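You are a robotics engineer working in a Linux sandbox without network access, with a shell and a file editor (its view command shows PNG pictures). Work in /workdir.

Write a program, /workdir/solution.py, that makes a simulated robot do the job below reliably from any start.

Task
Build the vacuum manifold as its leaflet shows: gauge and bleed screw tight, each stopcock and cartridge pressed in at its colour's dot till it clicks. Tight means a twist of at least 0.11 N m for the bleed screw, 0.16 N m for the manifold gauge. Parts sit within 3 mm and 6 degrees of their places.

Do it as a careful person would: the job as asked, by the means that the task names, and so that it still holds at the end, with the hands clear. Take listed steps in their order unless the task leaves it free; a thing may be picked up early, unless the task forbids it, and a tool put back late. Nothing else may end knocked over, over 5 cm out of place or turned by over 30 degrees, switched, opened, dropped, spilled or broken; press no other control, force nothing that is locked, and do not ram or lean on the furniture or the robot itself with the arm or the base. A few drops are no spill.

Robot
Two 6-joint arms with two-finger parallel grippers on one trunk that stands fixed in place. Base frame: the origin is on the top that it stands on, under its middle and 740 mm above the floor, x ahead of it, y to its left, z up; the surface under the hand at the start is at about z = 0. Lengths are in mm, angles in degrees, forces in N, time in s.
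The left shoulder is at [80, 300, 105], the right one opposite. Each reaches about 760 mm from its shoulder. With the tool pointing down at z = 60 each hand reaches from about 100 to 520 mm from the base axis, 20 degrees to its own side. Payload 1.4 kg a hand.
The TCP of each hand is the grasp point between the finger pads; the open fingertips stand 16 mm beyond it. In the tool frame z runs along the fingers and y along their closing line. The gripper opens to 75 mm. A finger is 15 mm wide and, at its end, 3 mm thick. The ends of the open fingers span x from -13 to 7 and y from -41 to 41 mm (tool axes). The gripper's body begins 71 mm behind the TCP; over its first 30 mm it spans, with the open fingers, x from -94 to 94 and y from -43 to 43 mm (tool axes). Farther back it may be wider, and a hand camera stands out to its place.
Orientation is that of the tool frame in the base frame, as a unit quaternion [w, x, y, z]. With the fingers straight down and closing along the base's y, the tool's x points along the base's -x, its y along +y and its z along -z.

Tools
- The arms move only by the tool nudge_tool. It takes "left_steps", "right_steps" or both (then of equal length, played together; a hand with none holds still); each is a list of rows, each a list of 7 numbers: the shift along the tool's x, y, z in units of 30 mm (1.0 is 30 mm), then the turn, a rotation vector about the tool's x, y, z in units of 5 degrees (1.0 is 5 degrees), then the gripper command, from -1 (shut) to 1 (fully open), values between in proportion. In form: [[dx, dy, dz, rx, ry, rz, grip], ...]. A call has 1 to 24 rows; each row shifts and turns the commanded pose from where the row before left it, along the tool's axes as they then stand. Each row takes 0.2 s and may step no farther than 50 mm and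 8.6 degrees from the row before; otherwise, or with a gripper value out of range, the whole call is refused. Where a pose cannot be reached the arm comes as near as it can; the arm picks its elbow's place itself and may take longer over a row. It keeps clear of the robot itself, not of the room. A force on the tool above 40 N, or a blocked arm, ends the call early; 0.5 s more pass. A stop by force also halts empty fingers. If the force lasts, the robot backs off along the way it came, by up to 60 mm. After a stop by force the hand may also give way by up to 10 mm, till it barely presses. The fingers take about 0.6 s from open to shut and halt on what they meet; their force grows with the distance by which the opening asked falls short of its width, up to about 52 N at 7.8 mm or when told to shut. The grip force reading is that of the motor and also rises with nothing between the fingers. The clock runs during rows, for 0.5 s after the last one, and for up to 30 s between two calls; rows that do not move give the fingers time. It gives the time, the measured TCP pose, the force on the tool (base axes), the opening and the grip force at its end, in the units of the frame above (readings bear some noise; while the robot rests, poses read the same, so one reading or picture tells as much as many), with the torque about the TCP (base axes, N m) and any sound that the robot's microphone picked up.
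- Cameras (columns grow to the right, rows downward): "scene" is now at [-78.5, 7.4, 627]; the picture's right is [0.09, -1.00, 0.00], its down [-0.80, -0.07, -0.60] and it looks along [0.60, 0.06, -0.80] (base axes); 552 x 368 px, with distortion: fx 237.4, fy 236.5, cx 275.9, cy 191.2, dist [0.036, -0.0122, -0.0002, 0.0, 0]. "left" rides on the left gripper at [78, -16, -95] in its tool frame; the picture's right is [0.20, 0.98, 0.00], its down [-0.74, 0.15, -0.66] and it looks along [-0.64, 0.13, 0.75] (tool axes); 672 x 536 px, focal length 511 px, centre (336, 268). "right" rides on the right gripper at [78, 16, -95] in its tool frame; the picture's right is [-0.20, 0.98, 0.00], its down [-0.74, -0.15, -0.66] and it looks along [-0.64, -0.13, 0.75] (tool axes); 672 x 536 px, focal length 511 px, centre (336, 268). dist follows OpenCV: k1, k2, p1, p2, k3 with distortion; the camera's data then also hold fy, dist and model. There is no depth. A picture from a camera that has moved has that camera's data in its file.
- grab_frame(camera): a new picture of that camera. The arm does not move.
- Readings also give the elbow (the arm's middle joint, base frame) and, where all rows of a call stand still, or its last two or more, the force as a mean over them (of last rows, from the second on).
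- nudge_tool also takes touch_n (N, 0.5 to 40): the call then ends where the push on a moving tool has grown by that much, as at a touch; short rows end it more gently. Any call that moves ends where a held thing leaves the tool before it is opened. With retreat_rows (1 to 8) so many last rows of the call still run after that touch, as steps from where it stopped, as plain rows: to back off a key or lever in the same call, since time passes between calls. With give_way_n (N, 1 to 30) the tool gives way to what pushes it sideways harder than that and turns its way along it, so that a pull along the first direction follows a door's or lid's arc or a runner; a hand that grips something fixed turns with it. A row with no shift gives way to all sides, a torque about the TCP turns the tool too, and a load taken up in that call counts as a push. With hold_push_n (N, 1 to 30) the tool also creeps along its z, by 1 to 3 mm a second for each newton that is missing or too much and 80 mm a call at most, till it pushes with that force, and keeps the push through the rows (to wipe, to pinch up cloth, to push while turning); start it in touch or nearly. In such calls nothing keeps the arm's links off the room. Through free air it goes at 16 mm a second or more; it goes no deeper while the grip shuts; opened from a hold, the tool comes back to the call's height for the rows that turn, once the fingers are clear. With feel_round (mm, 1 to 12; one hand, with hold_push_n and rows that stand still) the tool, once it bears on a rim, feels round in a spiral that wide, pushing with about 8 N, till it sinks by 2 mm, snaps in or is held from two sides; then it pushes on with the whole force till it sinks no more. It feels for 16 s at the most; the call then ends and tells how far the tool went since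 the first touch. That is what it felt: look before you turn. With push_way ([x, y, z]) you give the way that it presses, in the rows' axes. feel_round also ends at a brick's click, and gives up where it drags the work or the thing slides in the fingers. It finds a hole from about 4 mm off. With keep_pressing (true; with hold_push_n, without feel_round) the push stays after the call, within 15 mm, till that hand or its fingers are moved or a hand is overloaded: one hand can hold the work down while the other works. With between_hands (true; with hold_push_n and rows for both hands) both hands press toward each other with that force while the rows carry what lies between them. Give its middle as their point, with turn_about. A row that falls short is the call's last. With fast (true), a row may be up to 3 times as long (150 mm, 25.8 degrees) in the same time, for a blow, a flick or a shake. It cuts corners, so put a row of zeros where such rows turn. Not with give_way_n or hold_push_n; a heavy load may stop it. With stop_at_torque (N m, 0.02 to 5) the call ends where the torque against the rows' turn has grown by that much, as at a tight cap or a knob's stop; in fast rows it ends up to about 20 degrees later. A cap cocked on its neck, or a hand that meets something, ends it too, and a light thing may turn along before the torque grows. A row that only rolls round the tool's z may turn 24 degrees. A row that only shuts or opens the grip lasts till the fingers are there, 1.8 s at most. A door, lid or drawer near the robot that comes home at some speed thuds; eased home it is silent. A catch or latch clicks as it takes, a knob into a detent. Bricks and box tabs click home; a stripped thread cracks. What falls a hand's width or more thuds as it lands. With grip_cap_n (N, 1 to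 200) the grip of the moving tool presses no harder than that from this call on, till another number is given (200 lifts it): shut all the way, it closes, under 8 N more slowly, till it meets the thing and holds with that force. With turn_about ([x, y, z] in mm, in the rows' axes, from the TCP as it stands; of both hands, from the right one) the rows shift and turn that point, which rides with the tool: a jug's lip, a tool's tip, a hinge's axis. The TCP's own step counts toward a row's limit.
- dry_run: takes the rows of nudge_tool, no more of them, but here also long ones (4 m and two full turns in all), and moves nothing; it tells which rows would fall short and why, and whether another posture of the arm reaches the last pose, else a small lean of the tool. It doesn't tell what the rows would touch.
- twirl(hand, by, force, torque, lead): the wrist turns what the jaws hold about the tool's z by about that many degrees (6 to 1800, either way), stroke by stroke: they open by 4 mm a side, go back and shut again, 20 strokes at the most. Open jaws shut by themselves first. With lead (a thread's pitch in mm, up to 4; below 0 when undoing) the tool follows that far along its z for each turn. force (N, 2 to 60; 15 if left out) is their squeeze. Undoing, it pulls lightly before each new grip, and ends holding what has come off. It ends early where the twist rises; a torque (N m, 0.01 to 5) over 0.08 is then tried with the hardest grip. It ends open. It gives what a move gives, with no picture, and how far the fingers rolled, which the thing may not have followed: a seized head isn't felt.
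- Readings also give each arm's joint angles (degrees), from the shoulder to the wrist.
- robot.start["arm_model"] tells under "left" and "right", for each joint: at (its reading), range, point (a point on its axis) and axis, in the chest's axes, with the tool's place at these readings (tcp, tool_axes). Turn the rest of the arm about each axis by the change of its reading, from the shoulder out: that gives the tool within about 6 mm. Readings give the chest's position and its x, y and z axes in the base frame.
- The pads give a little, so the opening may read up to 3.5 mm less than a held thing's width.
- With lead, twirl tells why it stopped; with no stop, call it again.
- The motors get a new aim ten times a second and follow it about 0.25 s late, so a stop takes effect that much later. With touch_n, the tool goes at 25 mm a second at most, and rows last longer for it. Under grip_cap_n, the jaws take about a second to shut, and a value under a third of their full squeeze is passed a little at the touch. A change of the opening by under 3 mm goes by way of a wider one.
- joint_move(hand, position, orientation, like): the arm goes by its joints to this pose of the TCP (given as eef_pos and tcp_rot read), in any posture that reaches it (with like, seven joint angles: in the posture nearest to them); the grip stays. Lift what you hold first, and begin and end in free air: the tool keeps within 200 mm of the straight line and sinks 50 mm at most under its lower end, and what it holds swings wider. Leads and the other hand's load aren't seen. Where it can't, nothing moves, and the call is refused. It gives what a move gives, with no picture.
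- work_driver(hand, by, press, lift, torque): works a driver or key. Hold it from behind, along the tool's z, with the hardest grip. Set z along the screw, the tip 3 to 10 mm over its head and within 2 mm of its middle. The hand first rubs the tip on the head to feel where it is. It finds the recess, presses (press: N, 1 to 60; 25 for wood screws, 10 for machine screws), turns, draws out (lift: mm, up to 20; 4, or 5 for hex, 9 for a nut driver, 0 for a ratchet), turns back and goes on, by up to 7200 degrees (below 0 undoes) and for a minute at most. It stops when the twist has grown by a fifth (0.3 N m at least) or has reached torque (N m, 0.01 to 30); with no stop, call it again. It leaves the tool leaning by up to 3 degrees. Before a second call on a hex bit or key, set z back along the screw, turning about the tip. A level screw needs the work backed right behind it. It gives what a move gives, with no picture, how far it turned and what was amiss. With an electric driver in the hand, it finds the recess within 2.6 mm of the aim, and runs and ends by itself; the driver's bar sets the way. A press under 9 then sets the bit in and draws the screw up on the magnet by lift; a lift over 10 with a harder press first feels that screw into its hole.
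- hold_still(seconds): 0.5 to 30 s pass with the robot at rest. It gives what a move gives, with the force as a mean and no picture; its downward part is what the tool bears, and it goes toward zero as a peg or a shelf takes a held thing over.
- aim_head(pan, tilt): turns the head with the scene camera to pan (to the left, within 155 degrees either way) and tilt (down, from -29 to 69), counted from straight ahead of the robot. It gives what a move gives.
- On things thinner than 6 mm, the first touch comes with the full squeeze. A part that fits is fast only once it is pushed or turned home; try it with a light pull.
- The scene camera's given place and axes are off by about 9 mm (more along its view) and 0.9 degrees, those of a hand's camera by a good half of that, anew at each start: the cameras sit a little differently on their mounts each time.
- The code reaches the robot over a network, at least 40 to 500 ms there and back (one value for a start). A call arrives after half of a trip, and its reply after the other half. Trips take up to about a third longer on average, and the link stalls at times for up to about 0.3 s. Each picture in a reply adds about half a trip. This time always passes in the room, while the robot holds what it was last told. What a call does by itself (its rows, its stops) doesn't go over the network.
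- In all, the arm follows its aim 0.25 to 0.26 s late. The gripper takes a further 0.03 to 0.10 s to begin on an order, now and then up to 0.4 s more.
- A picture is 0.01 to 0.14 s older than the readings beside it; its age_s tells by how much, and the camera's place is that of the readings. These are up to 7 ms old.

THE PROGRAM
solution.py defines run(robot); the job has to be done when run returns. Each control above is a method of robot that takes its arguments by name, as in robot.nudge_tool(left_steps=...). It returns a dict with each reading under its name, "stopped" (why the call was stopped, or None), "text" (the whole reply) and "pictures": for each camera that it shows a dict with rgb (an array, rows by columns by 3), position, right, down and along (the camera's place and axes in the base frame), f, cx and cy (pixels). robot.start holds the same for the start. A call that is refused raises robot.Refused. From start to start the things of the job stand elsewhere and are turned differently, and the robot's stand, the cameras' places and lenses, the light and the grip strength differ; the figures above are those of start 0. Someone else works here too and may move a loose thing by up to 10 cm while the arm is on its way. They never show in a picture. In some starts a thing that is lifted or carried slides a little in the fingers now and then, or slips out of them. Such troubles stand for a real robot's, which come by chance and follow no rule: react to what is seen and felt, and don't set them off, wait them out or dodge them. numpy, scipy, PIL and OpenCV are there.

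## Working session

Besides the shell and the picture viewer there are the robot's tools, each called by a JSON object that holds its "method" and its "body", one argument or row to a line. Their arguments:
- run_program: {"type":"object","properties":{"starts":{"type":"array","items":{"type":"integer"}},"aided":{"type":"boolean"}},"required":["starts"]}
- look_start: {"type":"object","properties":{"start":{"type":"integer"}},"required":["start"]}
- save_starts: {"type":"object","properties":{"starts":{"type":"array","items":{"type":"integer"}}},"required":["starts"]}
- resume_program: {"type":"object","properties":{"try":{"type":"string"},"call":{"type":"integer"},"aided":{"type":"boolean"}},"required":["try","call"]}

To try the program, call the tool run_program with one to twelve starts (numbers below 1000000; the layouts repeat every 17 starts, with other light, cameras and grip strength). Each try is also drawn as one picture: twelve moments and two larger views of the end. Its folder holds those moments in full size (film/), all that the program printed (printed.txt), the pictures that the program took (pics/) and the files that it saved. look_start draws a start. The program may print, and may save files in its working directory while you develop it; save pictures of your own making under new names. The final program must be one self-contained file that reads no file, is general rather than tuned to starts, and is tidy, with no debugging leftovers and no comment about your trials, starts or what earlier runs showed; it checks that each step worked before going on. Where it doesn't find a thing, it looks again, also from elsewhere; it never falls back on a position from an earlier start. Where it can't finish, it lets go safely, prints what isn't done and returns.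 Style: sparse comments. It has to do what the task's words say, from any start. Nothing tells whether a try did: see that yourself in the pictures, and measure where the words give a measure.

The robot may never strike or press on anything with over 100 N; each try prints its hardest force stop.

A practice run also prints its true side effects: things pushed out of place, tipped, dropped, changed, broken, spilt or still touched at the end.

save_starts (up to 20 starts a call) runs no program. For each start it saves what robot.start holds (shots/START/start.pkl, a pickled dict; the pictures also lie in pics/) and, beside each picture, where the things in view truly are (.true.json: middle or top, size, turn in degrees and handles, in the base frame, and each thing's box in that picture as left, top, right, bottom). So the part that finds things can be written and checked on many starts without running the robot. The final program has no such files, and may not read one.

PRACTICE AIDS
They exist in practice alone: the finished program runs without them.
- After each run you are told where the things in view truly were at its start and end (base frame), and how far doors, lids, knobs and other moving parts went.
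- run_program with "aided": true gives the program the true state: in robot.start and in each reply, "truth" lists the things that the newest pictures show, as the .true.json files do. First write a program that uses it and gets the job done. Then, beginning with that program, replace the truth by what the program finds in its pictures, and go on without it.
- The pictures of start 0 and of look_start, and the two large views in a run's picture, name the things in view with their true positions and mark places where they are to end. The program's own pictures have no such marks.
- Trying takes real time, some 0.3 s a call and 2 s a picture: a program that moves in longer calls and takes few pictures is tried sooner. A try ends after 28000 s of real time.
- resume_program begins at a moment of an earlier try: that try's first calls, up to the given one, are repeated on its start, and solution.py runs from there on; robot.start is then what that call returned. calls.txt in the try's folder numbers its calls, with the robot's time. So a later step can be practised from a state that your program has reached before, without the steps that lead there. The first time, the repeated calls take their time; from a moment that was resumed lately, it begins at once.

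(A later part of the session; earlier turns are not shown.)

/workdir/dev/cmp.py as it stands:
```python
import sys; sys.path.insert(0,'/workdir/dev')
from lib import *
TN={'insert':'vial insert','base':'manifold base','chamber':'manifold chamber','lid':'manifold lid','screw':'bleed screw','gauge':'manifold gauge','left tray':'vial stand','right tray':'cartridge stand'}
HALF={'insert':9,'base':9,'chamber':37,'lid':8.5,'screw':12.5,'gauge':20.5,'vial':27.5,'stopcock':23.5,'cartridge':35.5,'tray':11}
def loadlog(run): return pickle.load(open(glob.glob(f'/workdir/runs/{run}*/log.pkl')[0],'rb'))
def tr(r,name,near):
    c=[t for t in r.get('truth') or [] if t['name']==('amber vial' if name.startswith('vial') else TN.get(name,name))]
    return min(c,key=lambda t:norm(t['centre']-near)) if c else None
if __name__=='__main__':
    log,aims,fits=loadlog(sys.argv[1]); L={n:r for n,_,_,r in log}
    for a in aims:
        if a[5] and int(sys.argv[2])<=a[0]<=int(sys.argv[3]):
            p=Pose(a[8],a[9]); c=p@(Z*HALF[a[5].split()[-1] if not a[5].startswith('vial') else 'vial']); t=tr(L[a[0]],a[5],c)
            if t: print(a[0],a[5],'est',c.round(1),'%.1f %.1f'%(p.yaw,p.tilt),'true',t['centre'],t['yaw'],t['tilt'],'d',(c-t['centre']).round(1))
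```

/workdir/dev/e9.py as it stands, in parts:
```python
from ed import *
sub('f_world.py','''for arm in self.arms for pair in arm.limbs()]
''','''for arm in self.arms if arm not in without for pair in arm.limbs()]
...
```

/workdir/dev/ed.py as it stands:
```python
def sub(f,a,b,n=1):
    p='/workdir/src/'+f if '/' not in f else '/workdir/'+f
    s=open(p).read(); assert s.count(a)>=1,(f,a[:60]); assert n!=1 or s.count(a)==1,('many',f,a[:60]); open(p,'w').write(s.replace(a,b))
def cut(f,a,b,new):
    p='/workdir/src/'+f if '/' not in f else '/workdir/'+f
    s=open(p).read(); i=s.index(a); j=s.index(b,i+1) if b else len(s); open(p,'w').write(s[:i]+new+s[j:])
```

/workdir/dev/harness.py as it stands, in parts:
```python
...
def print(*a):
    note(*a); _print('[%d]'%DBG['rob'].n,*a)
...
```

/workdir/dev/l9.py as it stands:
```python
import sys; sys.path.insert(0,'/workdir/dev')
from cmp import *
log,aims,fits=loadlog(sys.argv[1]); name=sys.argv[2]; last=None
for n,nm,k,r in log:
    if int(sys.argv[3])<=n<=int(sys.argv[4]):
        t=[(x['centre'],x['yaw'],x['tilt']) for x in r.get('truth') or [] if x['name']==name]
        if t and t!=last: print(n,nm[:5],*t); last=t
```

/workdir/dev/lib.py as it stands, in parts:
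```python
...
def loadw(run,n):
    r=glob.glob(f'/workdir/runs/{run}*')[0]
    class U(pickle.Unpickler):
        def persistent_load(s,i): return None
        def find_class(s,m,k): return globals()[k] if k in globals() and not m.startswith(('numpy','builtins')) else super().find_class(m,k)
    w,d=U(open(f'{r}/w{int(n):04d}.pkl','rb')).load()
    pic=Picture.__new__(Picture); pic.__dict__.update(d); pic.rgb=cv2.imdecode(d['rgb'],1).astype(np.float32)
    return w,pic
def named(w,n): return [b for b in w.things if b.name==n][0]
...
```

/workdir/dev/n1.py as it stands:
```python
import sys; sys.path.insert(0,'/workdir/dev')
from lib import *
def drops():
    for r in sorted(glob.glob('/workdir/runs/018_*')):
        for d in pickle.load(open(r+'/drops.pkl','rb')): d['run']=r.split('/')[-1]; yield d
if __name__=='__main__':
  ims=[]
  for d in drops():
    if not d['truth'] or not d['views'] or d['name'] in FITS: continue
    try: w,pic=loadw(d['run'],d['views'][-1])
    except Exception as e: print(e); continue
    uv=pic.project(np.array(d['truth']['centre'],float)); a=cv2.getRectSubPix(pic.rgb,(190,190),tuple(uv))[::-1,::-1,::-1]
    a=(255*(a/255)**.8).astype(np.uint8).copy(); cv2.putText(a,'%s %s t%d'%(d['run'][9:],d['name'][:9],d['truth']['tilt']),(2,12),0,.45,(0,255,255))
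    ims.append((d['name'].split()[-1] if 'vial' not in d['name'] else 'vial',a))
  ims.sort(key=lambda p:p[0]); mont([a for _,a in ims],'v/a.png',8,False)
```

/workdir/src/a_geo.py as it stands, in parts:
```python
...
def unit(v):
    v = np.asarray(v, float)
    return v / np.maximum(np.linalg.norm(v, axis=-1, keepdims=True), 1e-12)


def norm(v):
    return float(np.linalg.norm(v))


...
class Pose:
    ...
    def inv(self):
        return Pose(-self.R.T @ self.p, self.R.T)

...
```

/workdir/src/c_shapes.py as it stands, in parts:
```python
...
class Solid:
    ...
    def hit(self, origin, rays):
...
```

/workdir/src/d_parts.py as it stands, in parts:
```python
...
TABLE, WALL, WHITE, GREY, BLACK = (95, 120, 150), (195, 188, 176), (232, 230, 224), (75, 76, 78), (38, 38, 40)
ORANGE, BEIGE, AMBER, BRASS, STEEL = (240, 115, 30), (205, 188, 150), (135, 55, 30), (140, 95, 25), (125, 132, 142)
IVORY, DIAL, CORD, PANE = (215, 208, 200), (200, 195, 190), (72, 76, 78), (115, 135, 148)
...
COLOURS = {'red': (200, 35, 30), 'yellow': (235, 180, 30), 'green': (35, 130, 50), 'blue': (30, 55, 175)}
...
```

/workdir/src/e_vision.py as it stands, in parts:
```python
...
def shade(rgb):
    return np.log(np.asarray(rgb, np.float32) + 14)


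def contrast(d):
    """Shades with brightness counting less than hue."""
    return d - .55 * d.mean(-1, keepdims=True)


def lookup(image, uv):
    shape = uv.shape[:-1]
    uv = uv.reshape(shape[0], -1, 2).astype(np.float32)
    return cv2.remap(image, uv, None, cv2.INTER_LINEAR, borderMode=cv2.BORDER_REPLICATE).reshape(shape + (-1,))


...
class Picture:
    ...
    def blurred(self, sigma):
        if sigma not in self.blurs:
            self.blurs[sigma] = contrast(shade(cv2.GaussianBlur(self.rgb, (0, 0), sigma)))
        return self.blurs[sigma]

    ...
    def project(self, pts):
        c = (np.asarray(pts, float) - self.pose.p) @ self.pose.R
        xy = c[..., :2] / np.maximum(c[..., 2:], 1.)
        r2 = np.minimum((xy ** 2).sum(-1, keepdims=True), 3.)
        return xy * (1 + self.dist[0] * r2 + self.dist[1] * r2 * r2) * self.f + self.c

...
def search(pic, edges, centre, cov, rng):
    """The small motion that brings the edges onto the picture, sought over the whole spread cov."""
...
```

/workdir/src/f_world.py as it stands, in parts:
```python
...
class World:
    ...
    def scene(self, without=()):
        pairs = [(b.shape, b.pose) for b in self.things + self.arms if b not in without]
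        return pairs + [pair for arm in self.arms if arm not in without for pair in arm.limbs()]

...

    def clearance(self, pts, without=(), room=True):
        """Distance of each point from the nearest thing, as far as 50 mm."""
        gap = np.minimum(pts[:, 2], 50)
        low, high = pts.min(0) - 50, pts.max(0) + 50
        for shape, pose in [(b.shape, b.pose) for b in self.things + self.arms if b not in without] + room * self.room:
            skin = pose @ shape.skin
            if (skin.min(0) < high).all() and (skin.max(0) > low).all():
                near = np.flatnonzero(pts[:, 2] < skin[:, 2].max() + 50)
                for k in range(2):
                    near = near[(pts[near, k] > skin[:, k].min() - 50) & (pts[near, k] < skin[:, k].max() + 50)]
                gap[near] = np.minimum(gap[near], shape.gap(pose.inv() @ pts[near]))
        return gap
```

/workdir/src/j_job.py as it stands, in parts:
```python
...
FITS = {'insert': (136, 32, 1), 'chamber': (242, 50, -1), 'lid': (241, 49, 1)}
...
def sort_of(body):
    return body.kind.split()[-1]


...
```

```bash
cd /workdir; awk "/== green cartridge/{f=1;next} /^==/{f=0} f" runs/019_start24/notes.txt | grep -E "hover|down|pressed" | cut -c1-85 | sed -n '1,40p' | awk '/hover/{h=$0; next} {if(h)print h; h=""; print}' | head -30; python dev/l9.py 019_start24 'green cartridge' 646 733 | awk '{printf "%s %s%s%s %s; ", $1,$3,$4,$5,$7}' | sed 's/\.0//g'; echo; python dev/z.py 'green cartridge' 019_start24 648 652 663 722
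```

```text
  [654] hover [ 0.5 -0.5 10.2 -0.9  0.4 -0.2] [1.8, 0.8, 0.4] 
  [655] down [-0.4  0.4  7.7  1.1 -0.5  0.3] [0.3, 0.5, 1.0] 
  [656] pressed 3.5 [-0.1  0.5  6.4  0.7 -0.4  0.3] [0.1, 0.4, 1.0] 
  [664] hover [-0.1 -0.3 12.1 -0.9  0.4  0.1] [1.6, 2.3, 0.1] 
  [665] down [ 0.   0.4  7.3  1.2 -0.3 -0.2] [1.8, 0.4, 2.0] 
  [666] pressed 3.5 [ 0.3  0.5  6.6  0.6 -0.6 -0.1] [-0.3, 0.5, 1.3] 
  [674] hover [-0.3  0.1 11.1 -0.7  0.2 -0.2] [1.8, 0.4, 0.5] 
  [675] down [-0.6 -0.1  7.3  0.9  0.1  0.2] [1.5, 2.1, 1.7] 
  [676] pressed 3.5 [-0.4  0.2  6.3  0.4 -0.5  0.2] [-2.3, -3.1, 1.0] 
  [682] hover [-0.7 -0.2  9.3 -0.7  0.1  0.1] [1.4, 1.6, 1.6] 
  [683] down [0.1 0.5 7.8 0.7 0.2 0. ] [1.2, 1.9, 1.8] 
  [684] pressed 3.5 [ 0.4  0.8  6.5  0.4  0.  -0. ] [-0.1, 0.2, 0.9] 
  [692] hover [ 0.1 -0.4 10.2 -0.7  0.1  0.2] [1.4, 2.7, 1.0] 
  [693] down [-1.1  0.3  7.5  1.  -0.2  0.1] [2.2, 0.1, 2.0] 
  [694] pressed 3.5 [-0.7  0.5  6.6  0.6 -0.5  0.1] [1.1, 1.9, 4.3] 
  [702] hover [-0.8 -0.   9.6 -0.6  0.2  0.3] [1.1, 0.8, -0.5] 
  [703] down [-0.1  0.2  8.   0.9  0.2 -0. ] [1.1, 1.2, 2.0] 
  [704] pressed 3.5 [ 0.1  0.8  6.5  0.5 -0.2 -0.1] [0.5, 0.7, 1.9] 
  [710] hover [ 0.   0.8 10.1 -1.   0.2  0. ] [1.6, 0.2, 0.8] 
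  [711] down [-1.4  2.8  8.9  1.3  0.1 -0.1] [1.4, 1.8, 3.2] 
  [712] pressed 3.5 [ 0.3  0.6  6.4  0.3 -0.4  0. ] [-0.8, -1.5, -0.9] 
  [725] hover [ 0.4 -0.3 10.  -0.3 -0.  -0.1] [2.4, 1.4, 0.9] 
  [726] down [-0.1 -0.1  7.2  0.6 -0.4 -0.2] [1.8, 1.0, 2.4] 
  [727] pressed 3.5 [ 0.5  0.3  5.3  0.4 -0.5 -0.1] [-0.6, -0.3, 1.3] 
  [729] pressed 13 [ 0.9 -0.2 -2.  -0.6 -1.  -0.1] [-0.1, 0.3, 9.1] heard: snap
Traceback (most recent call last):
  File "/workdir/dev/z.py", line 18, in <module>
    w,pic=loadw(run,a); b=named(w,name); f=w.fit(pic,[b])
          ~~~~~^^^^^^^
  File "/workdir/dev/lib.py", line 11, in loadw
    w,d=U(open(f'{r}/w{int(n):04d}.pkl','rb')).load()
          ~~~~^^^^^^^^^^^^^^^^^^^^^^^^^^^^^^^
FileNotFoundError: [Errno 2] No such file or directory: '/workdir/runs/019_start24/w0648.pkl'
```

View /workdir/v/a.png

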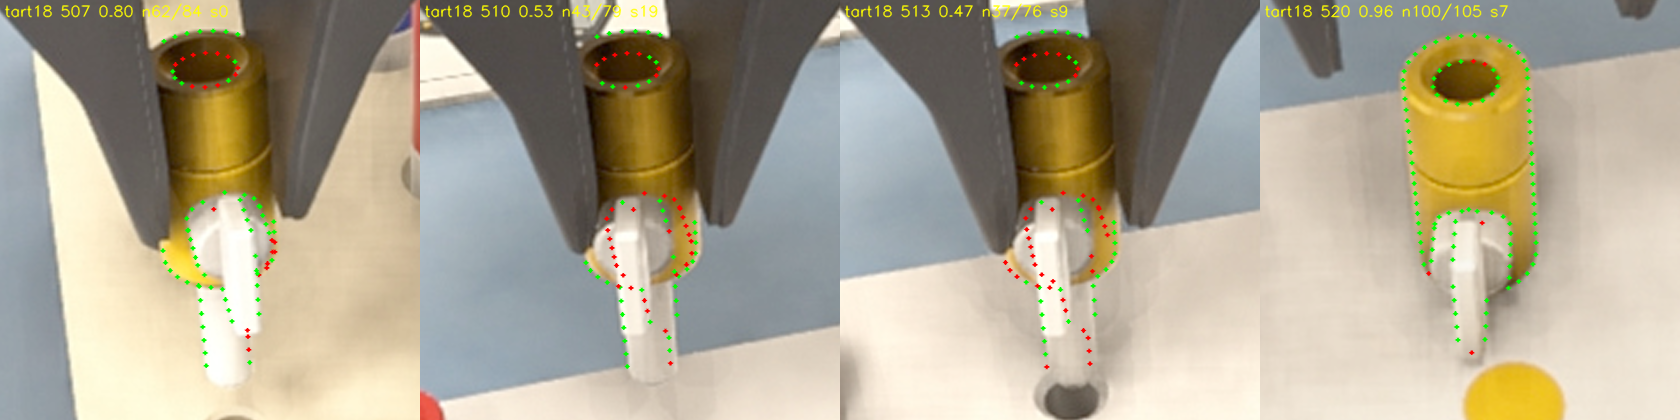

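```bash
cd /workdir; python - <<'E'
import re,glob,collections,numpy as np
H=collections.defaultdict(list)
for r in glob.glob('runs/01[79]*/notes.txt'):
    for l in open(r):
        if l.startswith('=='): p=l.split(' call')[0].split()[-1 if 'vial' not in l else 1]
        m=re.search(r'pressed 3.5 \[(.*?)\]',l)
        if m and p in('cartridge','stopcock','screw','gauge','vial'): H[p].append(float(m.group(1).split()[2]))
for p,v in H.items(): print(p,np.histogram(v,np.arange(int(min(v)),max(v)+1,.5))[0],'from',int(min(v)),'step .5')
E
f(){ grep -B$3 -A$4 "$2" runs/019_start$1/notes.txt | cut -c1-170; echo; }; f 27 "vial 4 does not sit" 8 8; f 27 "no clear way" 3 2; f 17 "cannot be made out" 4 3; f 31 "chamber is not where" 2 2; f 32 "cartridge is not where" 3 3; awk '/== lid/,0' runs/019_start31/notes.txt | grep -v "^  File\|^    " | cut -c1-150 | head -14
```

```text
screw [0 1 2 0] from 0 step .5
stopcock [0 1 2 0 2 1 0 2 0] from 12 step .5
cartridge [ 0  1  0  3 13 28 39 15  1  1  0] from 3 step .5
vial [0 1 1 0] from 12 step .5
gauge [0 1 0] from 3 step .5
  [138] before grip [-0.1 -0.2 -0.1 -0.  -0.  -0.3]
  [141] in hand [-0.1 -0.2 -0.8 -0.7  0.1 -0.3] 16.6
  [141] route 36 0.6
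  [147] hover [-0.1 -0.1 20.7  0.1 -0.1 -0.1] [-0.7, -0.4, 0.1] 
  [148] down [-0.4  0.4 14.4 -0.2 -0.6 -0.1] [0.2, 0.1, 0.3] 
  [150] pressed 4 [ 0.3 -0.5  0.  -0.1 -0.1  0.1] [1.3, -0.7, 4.6] 
  [154] pic 154 vial 4 1.00 n55 s36 BAD
  [157] left at [-0.7  0.8 -3.5 -0.9  2.1 -0. ] True
  [157] the vial 4 does not sit in its place; trying again
  [160] plan left cost 18 [ 2.1  2.1 49. ] [ 0.  0. -1.]
  [163] pic 163 insert 0.85 n87 s50 BAD
  [165] pic 165 insert 0.54 n57 s1 BAD
  [169] before grip [-0.6 -0.2  1.1 -0.   0.1  0.2]
  [172] in hand [-0.5 -0.6 -0.2 -1.3  0.5  0.2] 16.7
  [182] hover [-0.8  0.1 18.9  0.7  0.8 -0. ] [0.3, -1.0, 1.2] 
  [184] hover [-0.2 -0.8 19.9  0.4  1.   0.2] [-0.7, 0.0, 0.5] 
  [185] down [-0.1  0.1 13.9 -0.7 -0.8  0.1] [-0.7, -0.6, 0.9] 

  [452] pic 452 lid 0.58 n80 s4 BAD
  [452] in hand [ 0.6 -0.3  0.8  0.3  0.5  0.2] 12.3
  [452] route 145 -13.4
  [452] no clear way for the right arm; trying again
  [454] route 102 2.5
  [460] hover [ 0.1 -0.7 24.6 -0.5  0.1 -0.2] [1.5, 1.7, 1.3] 

  [201] hover [ 1.1  0.3  0.2 -0.1 -0.2  0. ] [1.7, -1.0, -3.1] 
  [203] down [ 1.1  1.2 10.5  0.2 -0.8  0.2] [-1.4, 0.7, 2.2] 
  [204] pressed 3.5 [-3.  -2.9 10.5 -0.6  0.3  0.2] [-0.2, 1.8, -1.6] 
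  [207] pic 207 insert 0.75 n90 s54 BAD; lid 0.47 n20 s1 BAD; base 0.29 n17 s5 BAD; chamber 0.71 n148 s99 BAD; chamber 0.70 n150 s66 BAD; chamber 0.74 n159 s69 BAD
  [207] the chamber cannot be made out in the hand; trying again
  [219] pic 219 lid 0.48 n21 s2 BAD
  [220] hover [-0.2  1.2 -0.1  0.3  0.1 -0.2] [-1.2, 1.3, -3.5] 
  [222] down [ 0.   2.1  0.6  0.1 -0.2  0.3] [-1.5, 1.2, -3.2] 

  [175] plan left cost 28 [-6.6  0.  70.4] [ 0.5  0.  -0.9]
  [179] pic 179 chamber 0.16 n34 s34 BAD; lid 0.09 n76 s10 BAD; right tray 0.60 n33 s53 BAD; chamber 0.76 n161 s45 BAD; chamber 0.77 n165 s41 BAD
  [179] the chamber is not where it was; trying again
  [182] plan left cost 29 [-6.6  0.  70.4] [ 0.5  0.  -0.9]
  [185] pic 185 chamber 0.34 n77 s35 BAD
  [187] pic 187 chamber 0.15 n56 s50 BAD; lid 0.74 n68 s118 BAD; right tray 0.30 n26 s12 BAD; chamber 0.71 n152 s37 BAD; chamber 0.74 n157 s35 BAD
  [187] the chamber is not where it was; trying again
  [190] plan left cost 37 [-7.4  0.  69.2] [ 0.6  0.  -0.8]
  [199] before grip [-0.3 -0.3 -0.1  0.1 -0.2 -0.2]

== green cartridge call 574 2791s cpu 261
  [575] plan right cost 27 [ 2.8  4.8 56.5] [-0.2 -0.3 -0.9]
  [580] pic 580 green cartridge 0.49 n39 s1 BAD; green cartridge 0.50 n40 s1 BAD; green cartridge 0.50 n40 s1 BAD
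  [580] the green cartridge is not where it was; trying again
  [584] plan right cost 27 [ 2.8  4.8 56.5] [-0.2 -0.3 -0.9]
  [591] before grip [ 0.1 -0.4 -1.3 -0.4 -0.5  0.2]
  [594] in hand [-0.3 -0.4 -1.5  0.2 -1.3  0.3] 18.4

== lid call 218 1107s cpu 164
  [219] plan right cost 18 [ 4.1 -0.  25.5] [-0.1  0.  -1. ]
  [228] before grip [ 0.3  0.3  0.  -0.1 -0.   0. ]
  [231] in hand [-0.2  0.1  0.5 -0.  -0.1 -0. ] 57.6
  [231] route 80 -0.4
  [232] <nudge_tool> stopped in row 14 (right hand): the held thing left the tool; the commanded pose is now the measured one
  [232] 
<run_path>.Dropped: the lid slipped out of the right hand

  [232] ENDED Dropped('the lid slipped out of the right hand')
== end call 235 1157s cpu 172
```

```bash
cd /workdir; cp -r src old/src_5; cat > dev/p4.py <<'E'
import sys; sys.path.insert(0,'/workdir/dev')
from ed import *
sub('f_world.py','''    def clearance(self, pts''','''    def render(self, eye, rays):
        """The distance and the colour of what each ray should meet."""
        reach = eye[2] / np.maximum(-rays[:, 2], .05)
        colours = np.tile(np.array(TABLE, float), (len(rays), 1))
        for shape, pose in self.scene():
            for solid in shape.solids:
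                if solid.colour is not None:
                    t = solid.hit(pose.inv() @ eye, rays @ pose.R)
                    colours[t < reach], reach = solid.colour, np.minimum(t, reach)
        return reach, colours

    def strays(self, pic, colours):
        """What lies behind the patches of these colours that no known thing accounts for, largest first."""
        pic.pose = pic.camera.pose
        uv = np.stack(np.meshgrid(*(np.arange(2., n, 4) for n in pic.size)), -1)
        rays = pic.rays(uv.reshape(-1, 2))
        reach, due = self.render(pic.pose.p, rays)
        due, seen = due.reshape(*uv.shape[:2], 3), lookup(pic.blurred(1.2), uv)
        table = (due == TABLE).all(2)
        seen = seen - np.median(seen[table].mean(1) - contrast(shade(TABLE)).mean())

        def unlike(colour):
            d = seen - contrast(shade(colour))
            return np.linalg.norm(d - .4 * d.mean(2, keepdims=True), axis=2)
        known = np.min([np.where(cv2.dilate((due == c).all(2).astype(np.uint8), np.ones((5, 5))), unlike(c), 9)
                        for c in np.unique(due.reshape(-1, 3), axis=0)], axis=0)
        own = np.min([unlike(c) for c in colours], axis=0)
        behind = (pic.pose.p + rays * reach[:, None]).reshape(*uv.shape[:2], 3)
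        odd = (own < known - .08) & (own < .55) & (reach.reshape(own.shape) > 150) & (behind[..., 0] < 620)
        count, labels = cv2.connectedComponents(cv2.morphologyEx(odd.astype(np.uint8), cv2.MORPH_OPEN, np.ones((2, 2))))
        sizes = np.bincount(labels.ravel(), (known - own).ravel() * (reach / 250) ** 2)[1:]
        found = []
        for label in 1 + np.argsort(-sizes)[:(sizes > 4).sum()]:
            ray = unit(rays[labels.ravel() == label].mean(0))
            found.append(pic.pose.p + ray * (np.median(behind[labels == label, 2]) - pic.pose.p[2]) / ray[2])
        return found

    def clearance(self, pts''')
E
python dev/p4.py; cat > dev/n2.py <<'E'
import sys; sys.path.insert(0,'/workdir/dev')
from n1 import *
def tones(b):
    s=sort_of(b)
    return {'vial':[AMBER],'screw':[BLACK,BRASS],'gauge':[DIAL,STEEL,BRASS]}.get(s) or [np.multiply(COLOURS[b.kind.split()[0]],.8)]
def cases():
  for d in drops():
    if not d['truth'] or not d['views']: continue
    yield d
def load(d,k):
    w,pic=loadw(d['run'],d['views'][k]); b=named(w,d['name']); w.things.remove(b); return w,pic,b
if __name__=='__main__':
  for d in cases():
    if d['name'] in FITS: continue
    w,pic,b=load(d,0); t=time.time(); S=w.strays(pic,tones(b)); uv=pic.project(np.array(d['truth']['centre'],float))
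    e=[int(norm(pic.project(s)-uv)) for s in S]
    print(d['run'][9:],d['name'][:11],d['truth']['tilt'],e[:7],len(e),end=' | ')
E
OMP_NUM_THREADS=1 python dev/n2.py
```

```text
0 vial 1 0 [9, 144, 328, 298] 4 | 0 screw 0 [274, 15, 304, 307, 349, 328, 155] 9 | 0 red stopcoc 105 [389, 27, 88] 3 | 0 vial 2 0 [211, 312, 7, 340] 4 | 10 vial 1 64 [4] 1 | 10 screw 0 [331, 48, 272, 291, 389, 334, 221] 15 | 10 gauge 50 [280, 294, 19, 187, 150, 314] 6 | 10 blue stopco 90 [21] 1 | 10 green cartr 87 [33] 1 | 10 vial 2 0 [212, 5, 321, 326] 4 | 12 vial 1 77 [200, 8, 193] 3 | 12 screw 56 [253, 318, 186, 312, 8, 170, 186] 14 | 12 gauge 0 [293, 208, 322, 22, 237, 231, 341] 8 | 12 yellow stop 90 [16] 1 | 12 red cartrid 87 [28] 1 | 12 vial 2 0 [243, 283, 279, 108] 4 | 13 vial 1 0 [12, 359] 2 | 13 screw 180 [20, 406, 231, 322, 215] 5 | 13 green stopc 90 [8] 1 | 13 yellow cart 0 [35] 1 | 14 vial 1 105 [4] 1 | 14 screw 0 [406, 302, 345, 377, 6, 109, 275] 9 | 14 gauge 50 [366, 22, 322, 376, 349, 347, 247] 7 | 14 yellow stop 103 [20] 1 | 14 vial 2 0 [324, 17, 270] 3 | 3 vial 1 90 [4] 1 | 3 screw 90 [2159, 2385, 2241, 2300] 4 | 3 gauge 0 [336, 215, 22, 237, 255] 5 | 3 red stopcoc 90 [8] 1 | 3 yellow cart 88 [31] 1 | 3 vial 2 107 [8, 332, 186, 249, 97, 221, 204] 7 | 7 vial 1 0 [8, 196, 263] 3 | 7 screw 0 [312, 34, 268, 230, 287, 239, 310] 7 | 7 gauge 23 [225, 263, 14, 318, 214, 201, 228] 12 | 7 green stopc 90 [27] 1 | 7 yellow cart 27 [23] 1 | 7 vial 2 90 [4, 81] 2 | 
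```

```bash
cd /workdir; wc -l src/*.py; cat src/a_geo.py src/b_arm.py
```

```text
   99 src/a_geo.py
   63 src/b_arm.py
  151 src/c_shapes.py
  157 src/d_parts.py
  278 src/e_vision.py
  241 src/f_world.py
  312 src/g_hand.py
  494 src/j_job.py
 1795 total
import contextlib
import copy
import itertools
from collections import namedtuple
from functools import lru_cache

import cv2
import numpy as np
from scipy.linalg import block_diag
from scipy.spatial import ConvexHull
from scipy.spatial.distance import cdist
from scipy.spatial.transform import Rotation

X, Y, Z = np.eye(3)
DEG = np.pi / 180


# ---------------------------------------------------------------- geometry

def unit(v):
    v = np.asarray(v, float)
    return v / np.maximum(np.linalg.norm(v, axis=-1, keepdims=True), 1e-12)


def norm(v):
    return float(np.linalg.norm(v))


def rot(v):
    """Rotation matrix of a rotation vector in degrees."""
    return cv2.Rodrigues(np.asarray(v, float) * DEG)[0]


def rotvec(R):
    return cv2.Rodrigues(R)[0][:, 0] / DEG


def skew(v):
    return np.array([[0, -v[2], v[1]], [v[2], 0, -v[0]], [-v[1], v[0], 0.]])


def wrap(angle, period=360.):
    return (angle + period / 2) % period - period / 2


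class Pose:
    """A place and its axes, or a row of them."""

    def __init__(self, p=(0, 0, 0), R=None):
        self.p = np.asarray(p, float)
        self.R = np.eye(3) if R is None else R

    def __matmul__(self, other):
        if isinstance(other, Pose):
            return Pose((self.R @ other.p[..., None])[..., 0] + self.p, self.R @ other.R)
        return other @ self.R.swapaxes(-1, -2) + (self.p if self.p.ndim == 1 else self.p[:, None])

    def inv(self):
        return Pose(-self.R.T @ self.p, self.R.T)

    def moved(self, d):
        """Shifted by d[:3] and turned by d[3:] about its own origin, in the outer axes."""
        return Pose(self.p + d[:3], rot(d[3:]) @ self.R if len(d) > 3 else self.R)

    def minus(self, other):
        return np.r_[self.p - other.p, rotvec(self.R @ other.R.T)]

    @property
    def yaw(self):
        return np.arctan2(self.R[1, 0], self.R[0, 0]) / DEG

    @property
    def tilt(self):
        return np.arccos(np.clip(self.R[2, 2], -1, 1)) / DEG


def flat(x, y, z=0., yaw=0.):
    return Pose([x, y, z], rot([0, 0, yaw]))


def raised(pose, height):
    return pose.moved(Z * height)


def shift_twist(r):
    """Maps a small motion about one point to the same motion about a point r from it."""
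    A = np.eye(6)
    A[:3, 3:] = -skew(r) * DEG
    return A


def turn_twist(R):
    return np.kron(np.eye(2), R)


def hand_axes(yaw, pitch=0.):
    """Fingers down, leaning by pitch towards the heading yaw; the camera is behind."""
    return rot([0, 0, yaw]) @ rot([0, -pitch, 0]) @ np.diag([-1., 1, -1])


# ---------------------------------------------------------------- kinematics

JOINTS = [0, 1, 3, 4, 5, 6]
BEYOND = np.triu(np.ones((6, 6))) * [0, 1.47, .98, .47, .4, .7]  # kg of the links that each joint bears


class Chain:
    """An arm's joints, from the model that the robot gives."""

    def __init__(self, start, side):
        model = start['arm_model'][side]
        chest = np.array(start['chest position'])
        self.at = np.array(model['at'])[JOINTS]
        self.range = np.array(model['range'])[JOINTS]
        self.points = np.array(model['point'])[JOINTS] + chest
        self.axes = unit(np.array(model['axis'])[JOINTS])
        self.tool = Pose(model['tcp'] + chest, Rotation.from_matrix(np.array(model['tool_axes']).T).as_matrix())
        self.twists = np.array([np.vstack([np.column_stack([skew(axis), np.cross(point, axis)]), np.zeros(4)])
                                for point, axis in zip(self.points, self.axes)])

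    def skeleton(self, q):
        """The joints' points and axes and the tool's pose, for one set of angles or a row of them."""
        angle = np.moveaxis(q - self.at, -1, 0)[..., None, None] * DEG
        twists = self.twists if angle.ndim == 3 else self.twists[:, None]
        links = np.eye(4) + np.sin(angle) * twists + (1 - np.cos(angle)) * (twists @ twists)
        for i in range(1, 6):
            links[i] = links[i - 1] @ links[i]
        R, p = links[..., :3, :3], links[..., :3, 3]
        points, axes = (np.einsum('j...ab,jb->j...a', R, v) for v in (self.points, self.axes))
        return points + p, axes, Pose(p[-1], R[-1]) @ self.tool

    def forward(self, q):
        return self.skeleton(q)[2]

    def jacobian(self, q):
        """The tool's pose and its motion (mm, degrees) for each degree of each joint."""
        points, axes, tool = self.skeleton(q)
        return tool, np.vstack([np.cross(axes, tool.p - points).T * DEG, axes.T])

    def weight_torques(self, q):
        """Rough torques (N m) that the arm's own weight puts on its joints."""
        p, axes, tool = self.skeleton(q)
        centres = np.array([p[0], *(p[1:4] + p[2:5]) / 2, p[5], tool.p + tool.R @ [-40, 0, -95]])
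        lever = np.einsum('jk,k...->j...', BEYOND, centres) - np.einsum('jk,j...->j...', BEYOND, p)
        return .00981 * (lever[..., 0] * axes[..., 1] - lever[..., 1] * axes[..., 0]).T

    def inverse(self, goal, q, margin, offset, forward=None):
        """Joint readings for a pose if the joints lie offset from them, and what is left of the way (mm)."""
        scale = np.array([1, 1, 1, 3.5, 3.5, 3.5])
        for _ in range(40):
            pose, J = self.jacobian(q + offset)
            miss = goal.minus(forward(q) if forward else pose) * scale
            if norm(miss) < .02:
                break
            J = J * scale[:, None]
            step = np.linalg.solve(J.T @ J + .003 * np.eye(6), J.T @ miss)
            step *= min(1, 25 / np.abs(step).max())
            new = np.clip(q + step, self.range[:, 0] + margin, self.range[:, 1] - margin)
            if np.abs(new - q).max() < max(1e-3, norm(miss) / 2000):
                break
            q = new
        return q, norm(miss)
```

```bash
cd /workdir; cat src/c_shapes.py src/d_parts.py
```

```text
# ---------------------------------------------------------------- shapes

def outline(x, y, lx, ly, r, step):
    """Points and outward normals round a rounded rectangle or a circle."""
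    pts, out = [], []
    for k in range(4):
        n, t = rot([0, 0, 90 * k]).T[:2]
        a, b = (lx / 2, ly / 2) if k % 2 == 0 else (ly / 2, lx / 2)
        count = int(round(2 * (b - r) / step))
        for s in (np.arange(count) + .5) / max(count, 1):
            pts.append(n * a + t * (b - r) * (2 * s - 1))
            out.append(n)
        count = max(int(round(1.57 * r / step)), 4 if a == b == r else 2) if r else 0
        for s in (np.arange(count) + .5) / max(count, 1) * np.pi / 2:
            out.append(n * np.cos(s) + t * np.sin(s))
            pts.append(n * (a - r) + t * (b - r) + out[-1] * r)
    return np.array(pts) + [x, y, 0], np.array(out)


class Solid:
    """A convex body between planes, cut to a radius round the z axis if one is given.

    Without a colour it hides nothing; a pane (given by its normal) hides only at a glancing angle.
    """

    def __init__(self, normals, offsets, colour, radius=None, pane=None):
        self.normals, self.offsets = np.array(normals, float), np.array(offsets, float)
        self.colour, self.radius, self.pane = colour, radius, pane

    def distance(self, pts):
        d = pts @ self.normals.T - self.offsets
        if self.radius:
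            d = np.column_stack([d, np.hypot(pts[:, 0], pts[:, 1]) - self.radius])
        return np.minimum(d.max(1), 0) + np.linalg.norm(np.maximum(d, 0), axis=1)

    def hit(self, origin, rays):
        slope = rays @ self.normals.T
        slope[np.abs(slope) < 1e-9] = 1e-9
        t = (self.offsets - self.normals @ origin) / slope
        enter = np.where(slope < 0, t, -np.inf).max(1)
        leave = np.where(slope > 0, t, np.inf).min(1)
        if self.pane is not None:
            leave[(np.abs(rays @ self.pane) > .33) | (leave - enter < 12)] = -np.inf
        if self.radius:
            a = np.maximum((rays[:, :2] ** 2).sum(1), 1e-12)
            b = rays[:, :2] @ origin[:2]
            square = b * b - a * (origin[:2] @ origin[:2] - self.radius ** 2)
            root = np.sqrt(np.maximum(square, 0))
            enter = np.maximum(enter, (-b - root) / a)
            leave = np.where(square > 0, np.minimum(leave, (-b + root) / a), -np.inf)
        return np.where((enter < leave) & (enter > 0), enter, np.inf)


class Shape:
    """The edges of a thing with the colours on their two sides, its solids and points on its skin.

    An edge point has the normals a and b of the faces that meet there. A rim shows as an outline or
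    a crease, a mark is painted on the face a, and a limb is the moving outline of a round side.
    The thing counts as seen where a picture shows the share need of its edges.
    """
    RIM, MARK, LIMB, WIRE = range(4)

    def __init__(self, need=.6):
        self.need = need
        self.edges = {}
        self.solids = []
        self.skin = np.zeros((0, 3))

    def add(self, kind, pts, a, b, inner, outer=None, weight=1., owner=-1, radius=0., crease=0., thick=40.):
        n = len(pts)
        new = dict(kind=kind, weight=weight, owner=owner, radius=radius, crease=crease, thick=thick)
        new = {k: np.full(n, v) for k, v in new.items()}
        for k, v in dict(p=pts, a=a, b=b, inner=inner, outer=(-1, -1, -1) if outer is None else outer).items():
            new[k] = np.broadcast_to(np.asarray(v, float), (n, 3))
        for k, v in new.items():
            self.edges[k] = np.concatenate([self.edges[k], v]) if k in self.edges else v

    def solid(self, solid, skin=()):
        self.solids.append(solid)
        self.skin = np.vstack([self.skin, *skin])
        return len(self.solids) - 1

    def gap(self, pts):
        return np.min([solid.distance(pts) for solid in self.solids], axis=0)

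    def box(self, x, y, lx, ly, z0, z1, colour, step=12., pane=None):
        offsets = [x + lx / 2, y + ly / 2, z1, lx / 2 - x, ly / 2 - y, -z0]
        ring = outline(x, y, lx, ly, 1, step)[0]
        solid = Solid(np.vstack([np.eye(3), -np.eye(3)]), offsets, colour, pane=pane)
        return self.solid(solid, [ring + Z * z0, ring + Z * z1])

    def hull(self, corners, colour):
        hull = ConvexHull(corners)
        planes = np.unique(hull.equations.round(4), axis=0)
        pairs = {tuple(sorted(pair)) for s in hull.simplices for pair in (s[:2], s[1:], s[::2])}
        skin = [np.linspace(corners[i], corners[j], 2 + int(norm(corners[i] - corners[j]) / 14)) for i, j in pairs]
        return self.solid(Solid(planes[:, :3], -planes[:, 3], colour), [np.unique(np.vstack(skin).round(2), axis=0)])

    def slab(self, lx, ly, r, z0, z1, colour, top=1., foot=.5, crease=.5, step=4.):
        own = self.box(0, 0, lx, ly, z0, z1, colour)
        pts, out = outline(0, 0, lx, ly, r, step)
        self.add(self.RIM, pts + Z * z1, Z, out, colour, weight=top, owner=own, crease=crease)
        self.add(self.RIM, pts + Z * z0, -Z, out, colour, weight=foot, owner=own)

    def block(self, centre, size, colour, step=2.):
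        half = np.diag(size) / 2
        own = self.box(*centre[:2], *size[:2], centre[2] - size[2] / 2, centre[2] + size[2] / 2, colour, 3)
        for k, i, j in itertools.product(range(3), (1, -1), (1, -1)):
            a, b, count = i * half[k - 1], j * half[k - 2], int(size[k] / step)
            pts = centre + a + b + np.outer(np.linspace(-1, 1, count + 2)[1:-1], half[k])
            self.add(self.RIM, pts, unit(a), unit(b), colour, owner=own, thick=min(size))

    def drum(self, r, z0, z1, colour, top=1., foot=1., limb=1., step=2., thick=None):
        ring = outline(0, 0, 2 * r, 2 * r, r, 10)[0][::2]
        own = self.solid(Solid([Z, -Z], [z1, -z0], colour, r), [ring + Z * z0, ring + Z * z1])
        common = dict(owner=own, thick=thick or 2 * r)
        pts, out = outline(0, 0, 2 * r, 2 * r, r, step)
        self.add(self.RIM, pts + Z * z1, Z, out, colour, weight=top, **common)
        self.add(self.RIM, pts + Z * z0, -Z, out, colour, weight=foot, **common)
        count = max(1, int((z1 - z0) / step))
        axis = Z * (z0 + (z1 - z0) * (np.arange(count)[:, None] + .5) / count)
        for side in (1, -1):
            self.add(self.LIMB, axis, Z * side, Z, colour, weight=limb, radius=r, **common)

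    def boss(self, r, y0, y1, z, colour):
        """A drum along y, seen from its end y0."""
        out = outline(0, 0, 2 * r, 2 * r, r, 1.5)[1][:, [0, 2, 1]]
        own = self.solid(Solid([-Y, Y, *out], [-y0, y1, *(r + z * out[:, 2])], colour), [out[::3] * r + [0, y0, z]])
        self.add(self.RIM, out * r + [0, y0, z], -Y, out, colour, owner=own)
        for side in (1, -1):
            self.add(self.LIMB, [[0, y, z] for y in np.arange(y0 + 1, y1, 1.5)], Y * side, Z, colour, owner=own, radius=r)
        return out

    def mark(self, x, y, lx, ly, r, z, inner, outer, weight=1., step=2.5, owner=-1):
        pts, out = outline(x, y, lx, ly, r, step)
        self.add(self.MARK, pts + Z * z, Z, out, inner, outer, weight, owner, thick=min(lx, ly))

    def disc(self, x, y, r, z, inner, outer, weight=1., owner=-1):
        self.mark(x, y, 2 * r, 2 * r, r, z, inner, outer, weight, owner=owner)

    def band(self, r, z, below, above, weight=1.):
        pts, out = outline(0, 0, 2 * r, 2 * r, r, 2.)
        self.add(self.MARK, pts + Z * z, out, Z, below, above, weight)

    def wire(self, start, end, outward, inner, outer, count, weight=1.):
        along = unit(end - start)
        b = unit(outward - along * (along @ outward))
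        pts = start + (end - start) * np.linspace(.12, .88, count)[:, None]
        self.add(self.WIRE, pts, np.cross(along, b), b, inner, outer, weight)


# ---------------------------------------------------------------- the parts (origins at the middle of the underside)

TABLE, WALL, WHITE, GREY, BLACK = (95, 120, 150), (195, 188, 176), (232, 230, 224), (75, 76, 78), (38, 38, 40)
ORANGE, BEIGE, AMBER, BRASS, STEEL = (240, 115, 30), (205, 188, 150), (135, 55, 30), (140, 95, 25), (125, 132, 142)
IVORY, DIAL, CORD, PANE = (215, 208, 200), (200, 195, 190), (72, 76, 78), (115, 135, 148)
SHINY = (AMBER, STEEL, IVORY, DIAL)
COLOURS = {'red': (200, 35, 30), 'yellow': (235, 180, 30), 'green': (35, 130, 50), 'blue': (30, 55, 175)}
PORTS = {colour: 36. * i - 99 for i, colour in enumerate(COLOURS)}
SCREW_PORT, GAUGE_PORT, POCKET = 49., 98., -45.
WELLS = (-54., -18., 18., 54.)


def base_shape():
    s = Shape()
    s.slab(268, 88, 8, 0, 11, GREY, foot=.3, crease=.3)
    for colour, x in PORTS.items():
        s.disc(x, -36.5, 5.2, 11, COLOURS[colour], GREY)
    s.mark(78.1, -36.5, 80.4, 10, 0, 11, WHITE, GREY, step=4)
    s.box(0, 0, 241, 49, 11, 17, GREY)
    s.mark(POCKET, 0, 137.7, 33.6, 0, 18, BLACK, GREY, .3, 6)
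    return s


def insert_shape():
    s = Shape()
    s.slab(136, 32, 4, 0, 18, ORANGE, step=3)
    for x in WELLS:
        s.disc(x, 0, 9.45, 16.6, (120, 40, 15), ORANGE, .5, owner=0)
    return s


def chamber_shape():
    s = Shape(.52)
    for side in (1, -1):
        s.box(0, 27 * side, 250, 4, 0, 74, (120, 120, 120), pane=Y)
        s.box(123 * side, 0, 4, 58, 0, 74, (120, 120, 120), pane=X)
        pts, out = outline(0, 0, 244.8, 52.8, 0, 5)
        for z in (1.85, 71.8):
            s.add(s.LIMB, pts + Z * z, side * np.cross(Z, out), Z, CORD, PANE, radius=1.7, thick=3.4)
    return s


def lid_shape():
    s = Shape()
    s.slab(250, 58, 4, 7, 17, WHITE, foot=.3)
    s.box(0, 0, 241, 49, 0, 7, WHITE)
    for colour, x in PORTS.items():
        s.disc(x, -20.8, 5, 17, COLOURS[colour], WHITE)
    return s


def tray_shape(lx, ly, height):
    s = Shape()
    s.slab(lx, ly, 5, 0, height, BEIGE, foot=0)
    return s


def vial_shape():
    s = Shape(.72)
    s.drum(8.35, 0, 55, AMBER)
    return s


def screw_shape():
    s = Shape()
    s.drum(2.75, 1.2, 9, BRASS, top=0, foot=0, step=1)
    s.drum(11, 13.7, 23.7, BLACK)
    return s


def gauge_shape():
    s = Shape()
    s.drum(4.75, 1.5, 9, BRASS, top=0, foot=0, step=1)
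    s.drum(7.5, 9, 18, BRASS, top=0, foot=0, limb=0)
    s.drum(20.9, 19.5, 40.2, STEEL, top=0, foot=.4, limb=1)
    s.disc(0, 0, 19, 41.3, DIAL, STEEL, .6)
    return s


def stopcock_shape(colour):
    s = Shape(.58)
    s.drum(2.7, 1.5, 21, IVORY, top=0, foot=0, limb=.4)
    s.drum(6.5, 21, 46.6, np.multiply(colour, .8), step=1.5)
    s.disc(0, 0, 3.45, 45.6, np.multiply(colour, .3), colour, .3, owner=1)
    out = s.boss(4.1, -11, -4, 29.6, WHITE)
    joint = out * 4.1 - Y * np.sqrt(6.5 ** 2 - (out[:, :1] * 4.1) ** 2) + Z * 29.6
    s.add(s.MARK, joint, unit(joint * [1, 1, 0]), out, np.multiply(WHITE, .7), np.multiply(colour, .8))
    s.block(np.array([0, -11.4, 28.8]), (2.6, 8.4, 11.7), IVORY)
    return s


def cartridge_shape(colour):
    s = Shape(.5)
    s.drum(2.8, .5, 9, IVORY, top=0, foot=0, limb=.5, step=1.5)
    s.drum(7.6, 10.5, 31, IVORY, top=0, foot=.5, limb=.7)
    s.drum(7.6, 31, 68.9, colour, top=0, foot=0, step=3)
    s.band(7.6, 31, WHITE, colour)
    s.drum(10.35, 68.9, 71, colour, foot=0, limb=0)
    s.disc(0, 0, 6.6, 71, np.multiply(colour, .3), colour, .5)
    return s


def room_shapes(wall):
    """Where the hands have no business: the leaflet, the next workplace, the wall and the head's pole."""
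    shapes = [Shape() for _ in range(4)]
    shapes[0].box(790, 0, 400, 2000, 0, 400, None, 200)
    shapes[1].box(400, wall + 1035, 800, 400, 0, 70, None, 200)
    shapes[2].box(0, wall - 200, 2000, 400, 0, 900, None, 200)
    shapes[3].drum(45, 0, 600, BLACK)
    return shapes


SHAPES = {'base': base_shape(), 'insert': insert_shape(), 'chamber': chamber_shape(), 'lid': lid_shape(),
          'left tray': tray_shape(92, 152, 22), 'right tray': tray_shape(88, 172, 28),
          'vial': vial_shape(), 'screw': screw_shape(), 'gauge': gauge_shape()}
SHAPES.update({f'{name} stopcock': stopcock_shape(colour) for name, colour in COLOURS.items()})
SHAPES.update({f'{name} cartridge': cartridge_shape(colour) for name, colour in COLOURS.items()})

STOCK = {
    'left tray': [('vial', (x, y, 4)) for y in (8, 56) for x in (26, -26)]
    + [('screw', (-26, -56, 13)), ('gauge', (26, -56, 13))],
    'right tray': [(f'{c} stopcock', (-24, 44 * i - 66, 7)) for i, c in enumerate(('yellow', 'blue', 'red', 'green'))]
    + [(f'{c} cartridge', (24, 44 * i - 66, 4)) for i, c in enumerate(('green', 'red', 'blue', 'yellow'))]}

PAD = np.array([-3., 0, 8])
MOUNTS = {side: Pose([77.8, -15.9 * s, -95], Rotation.from_matrix(
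    np.array([[.2028 * s, .9792, 0], [-.7381, .1528 * s, -.6572], [-.6435, .1333 * s, .7537]]).T).as_matrix())
    for side, s in (('left', 1), ('right', -1))}


@lru_cache(None)
def gripper_shape(side, width):
    s = Shape()
    root, far, tip = (-61.9, 3.2, -45), (-9.35, -.07, 14.5), (2.97, .68, 17.63)
    back, kink, shoulder = (4.17, 3.18, 16.88), (4.48, 7.95, -10.95), (4.87, 20.63, -42)
    waist = [(4.5, 8, -11), (-31, 6, -11), (-31, 1, -11), (4.5, 0, -11)]
    for f in (1, -1):
        def at(p):
            return (np.array(p, float) + Y * width / 2) * [1, f, 1]
        for a, b, count, outward in ((far, root, 25, (-1, -f, 0)), (far, tip, 8, (0, -f, .3)), (tip, back, 3, Z),
                                     (back, kink, 14, f * Y), (kink, shoulder, 18, f * Y)):
            s.wire(at(a), at(b), np.array(outward, float), (45, 45, 47), (130, 140, 155), count)
        s.hull(at(waist + [(4, 0, 17), (-9.5, 0, 15), (4, 3, 17), (-9.5, 3, 15)]), BLACK)
        s.hull(at(waist + [(x, y, z) for x in (5, -64) for y in (3, 23) for z in (-47, -70)]), BLACK)
    s.box(-44, 0, 100, 130, -150, -66, BLACK, 25)
    s.box(78, MOUNTS[side].p[1], 30, 30, -112, -80, None, 25)
    s.box(45, 0, 70, 40, -135, -105, None, 25)
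    return s


@lru_cache(None)
def limb_shape(length):
    s = Shape()
    s.drum(34, -25, length + 25, (150, 150, 150))
    return s
```

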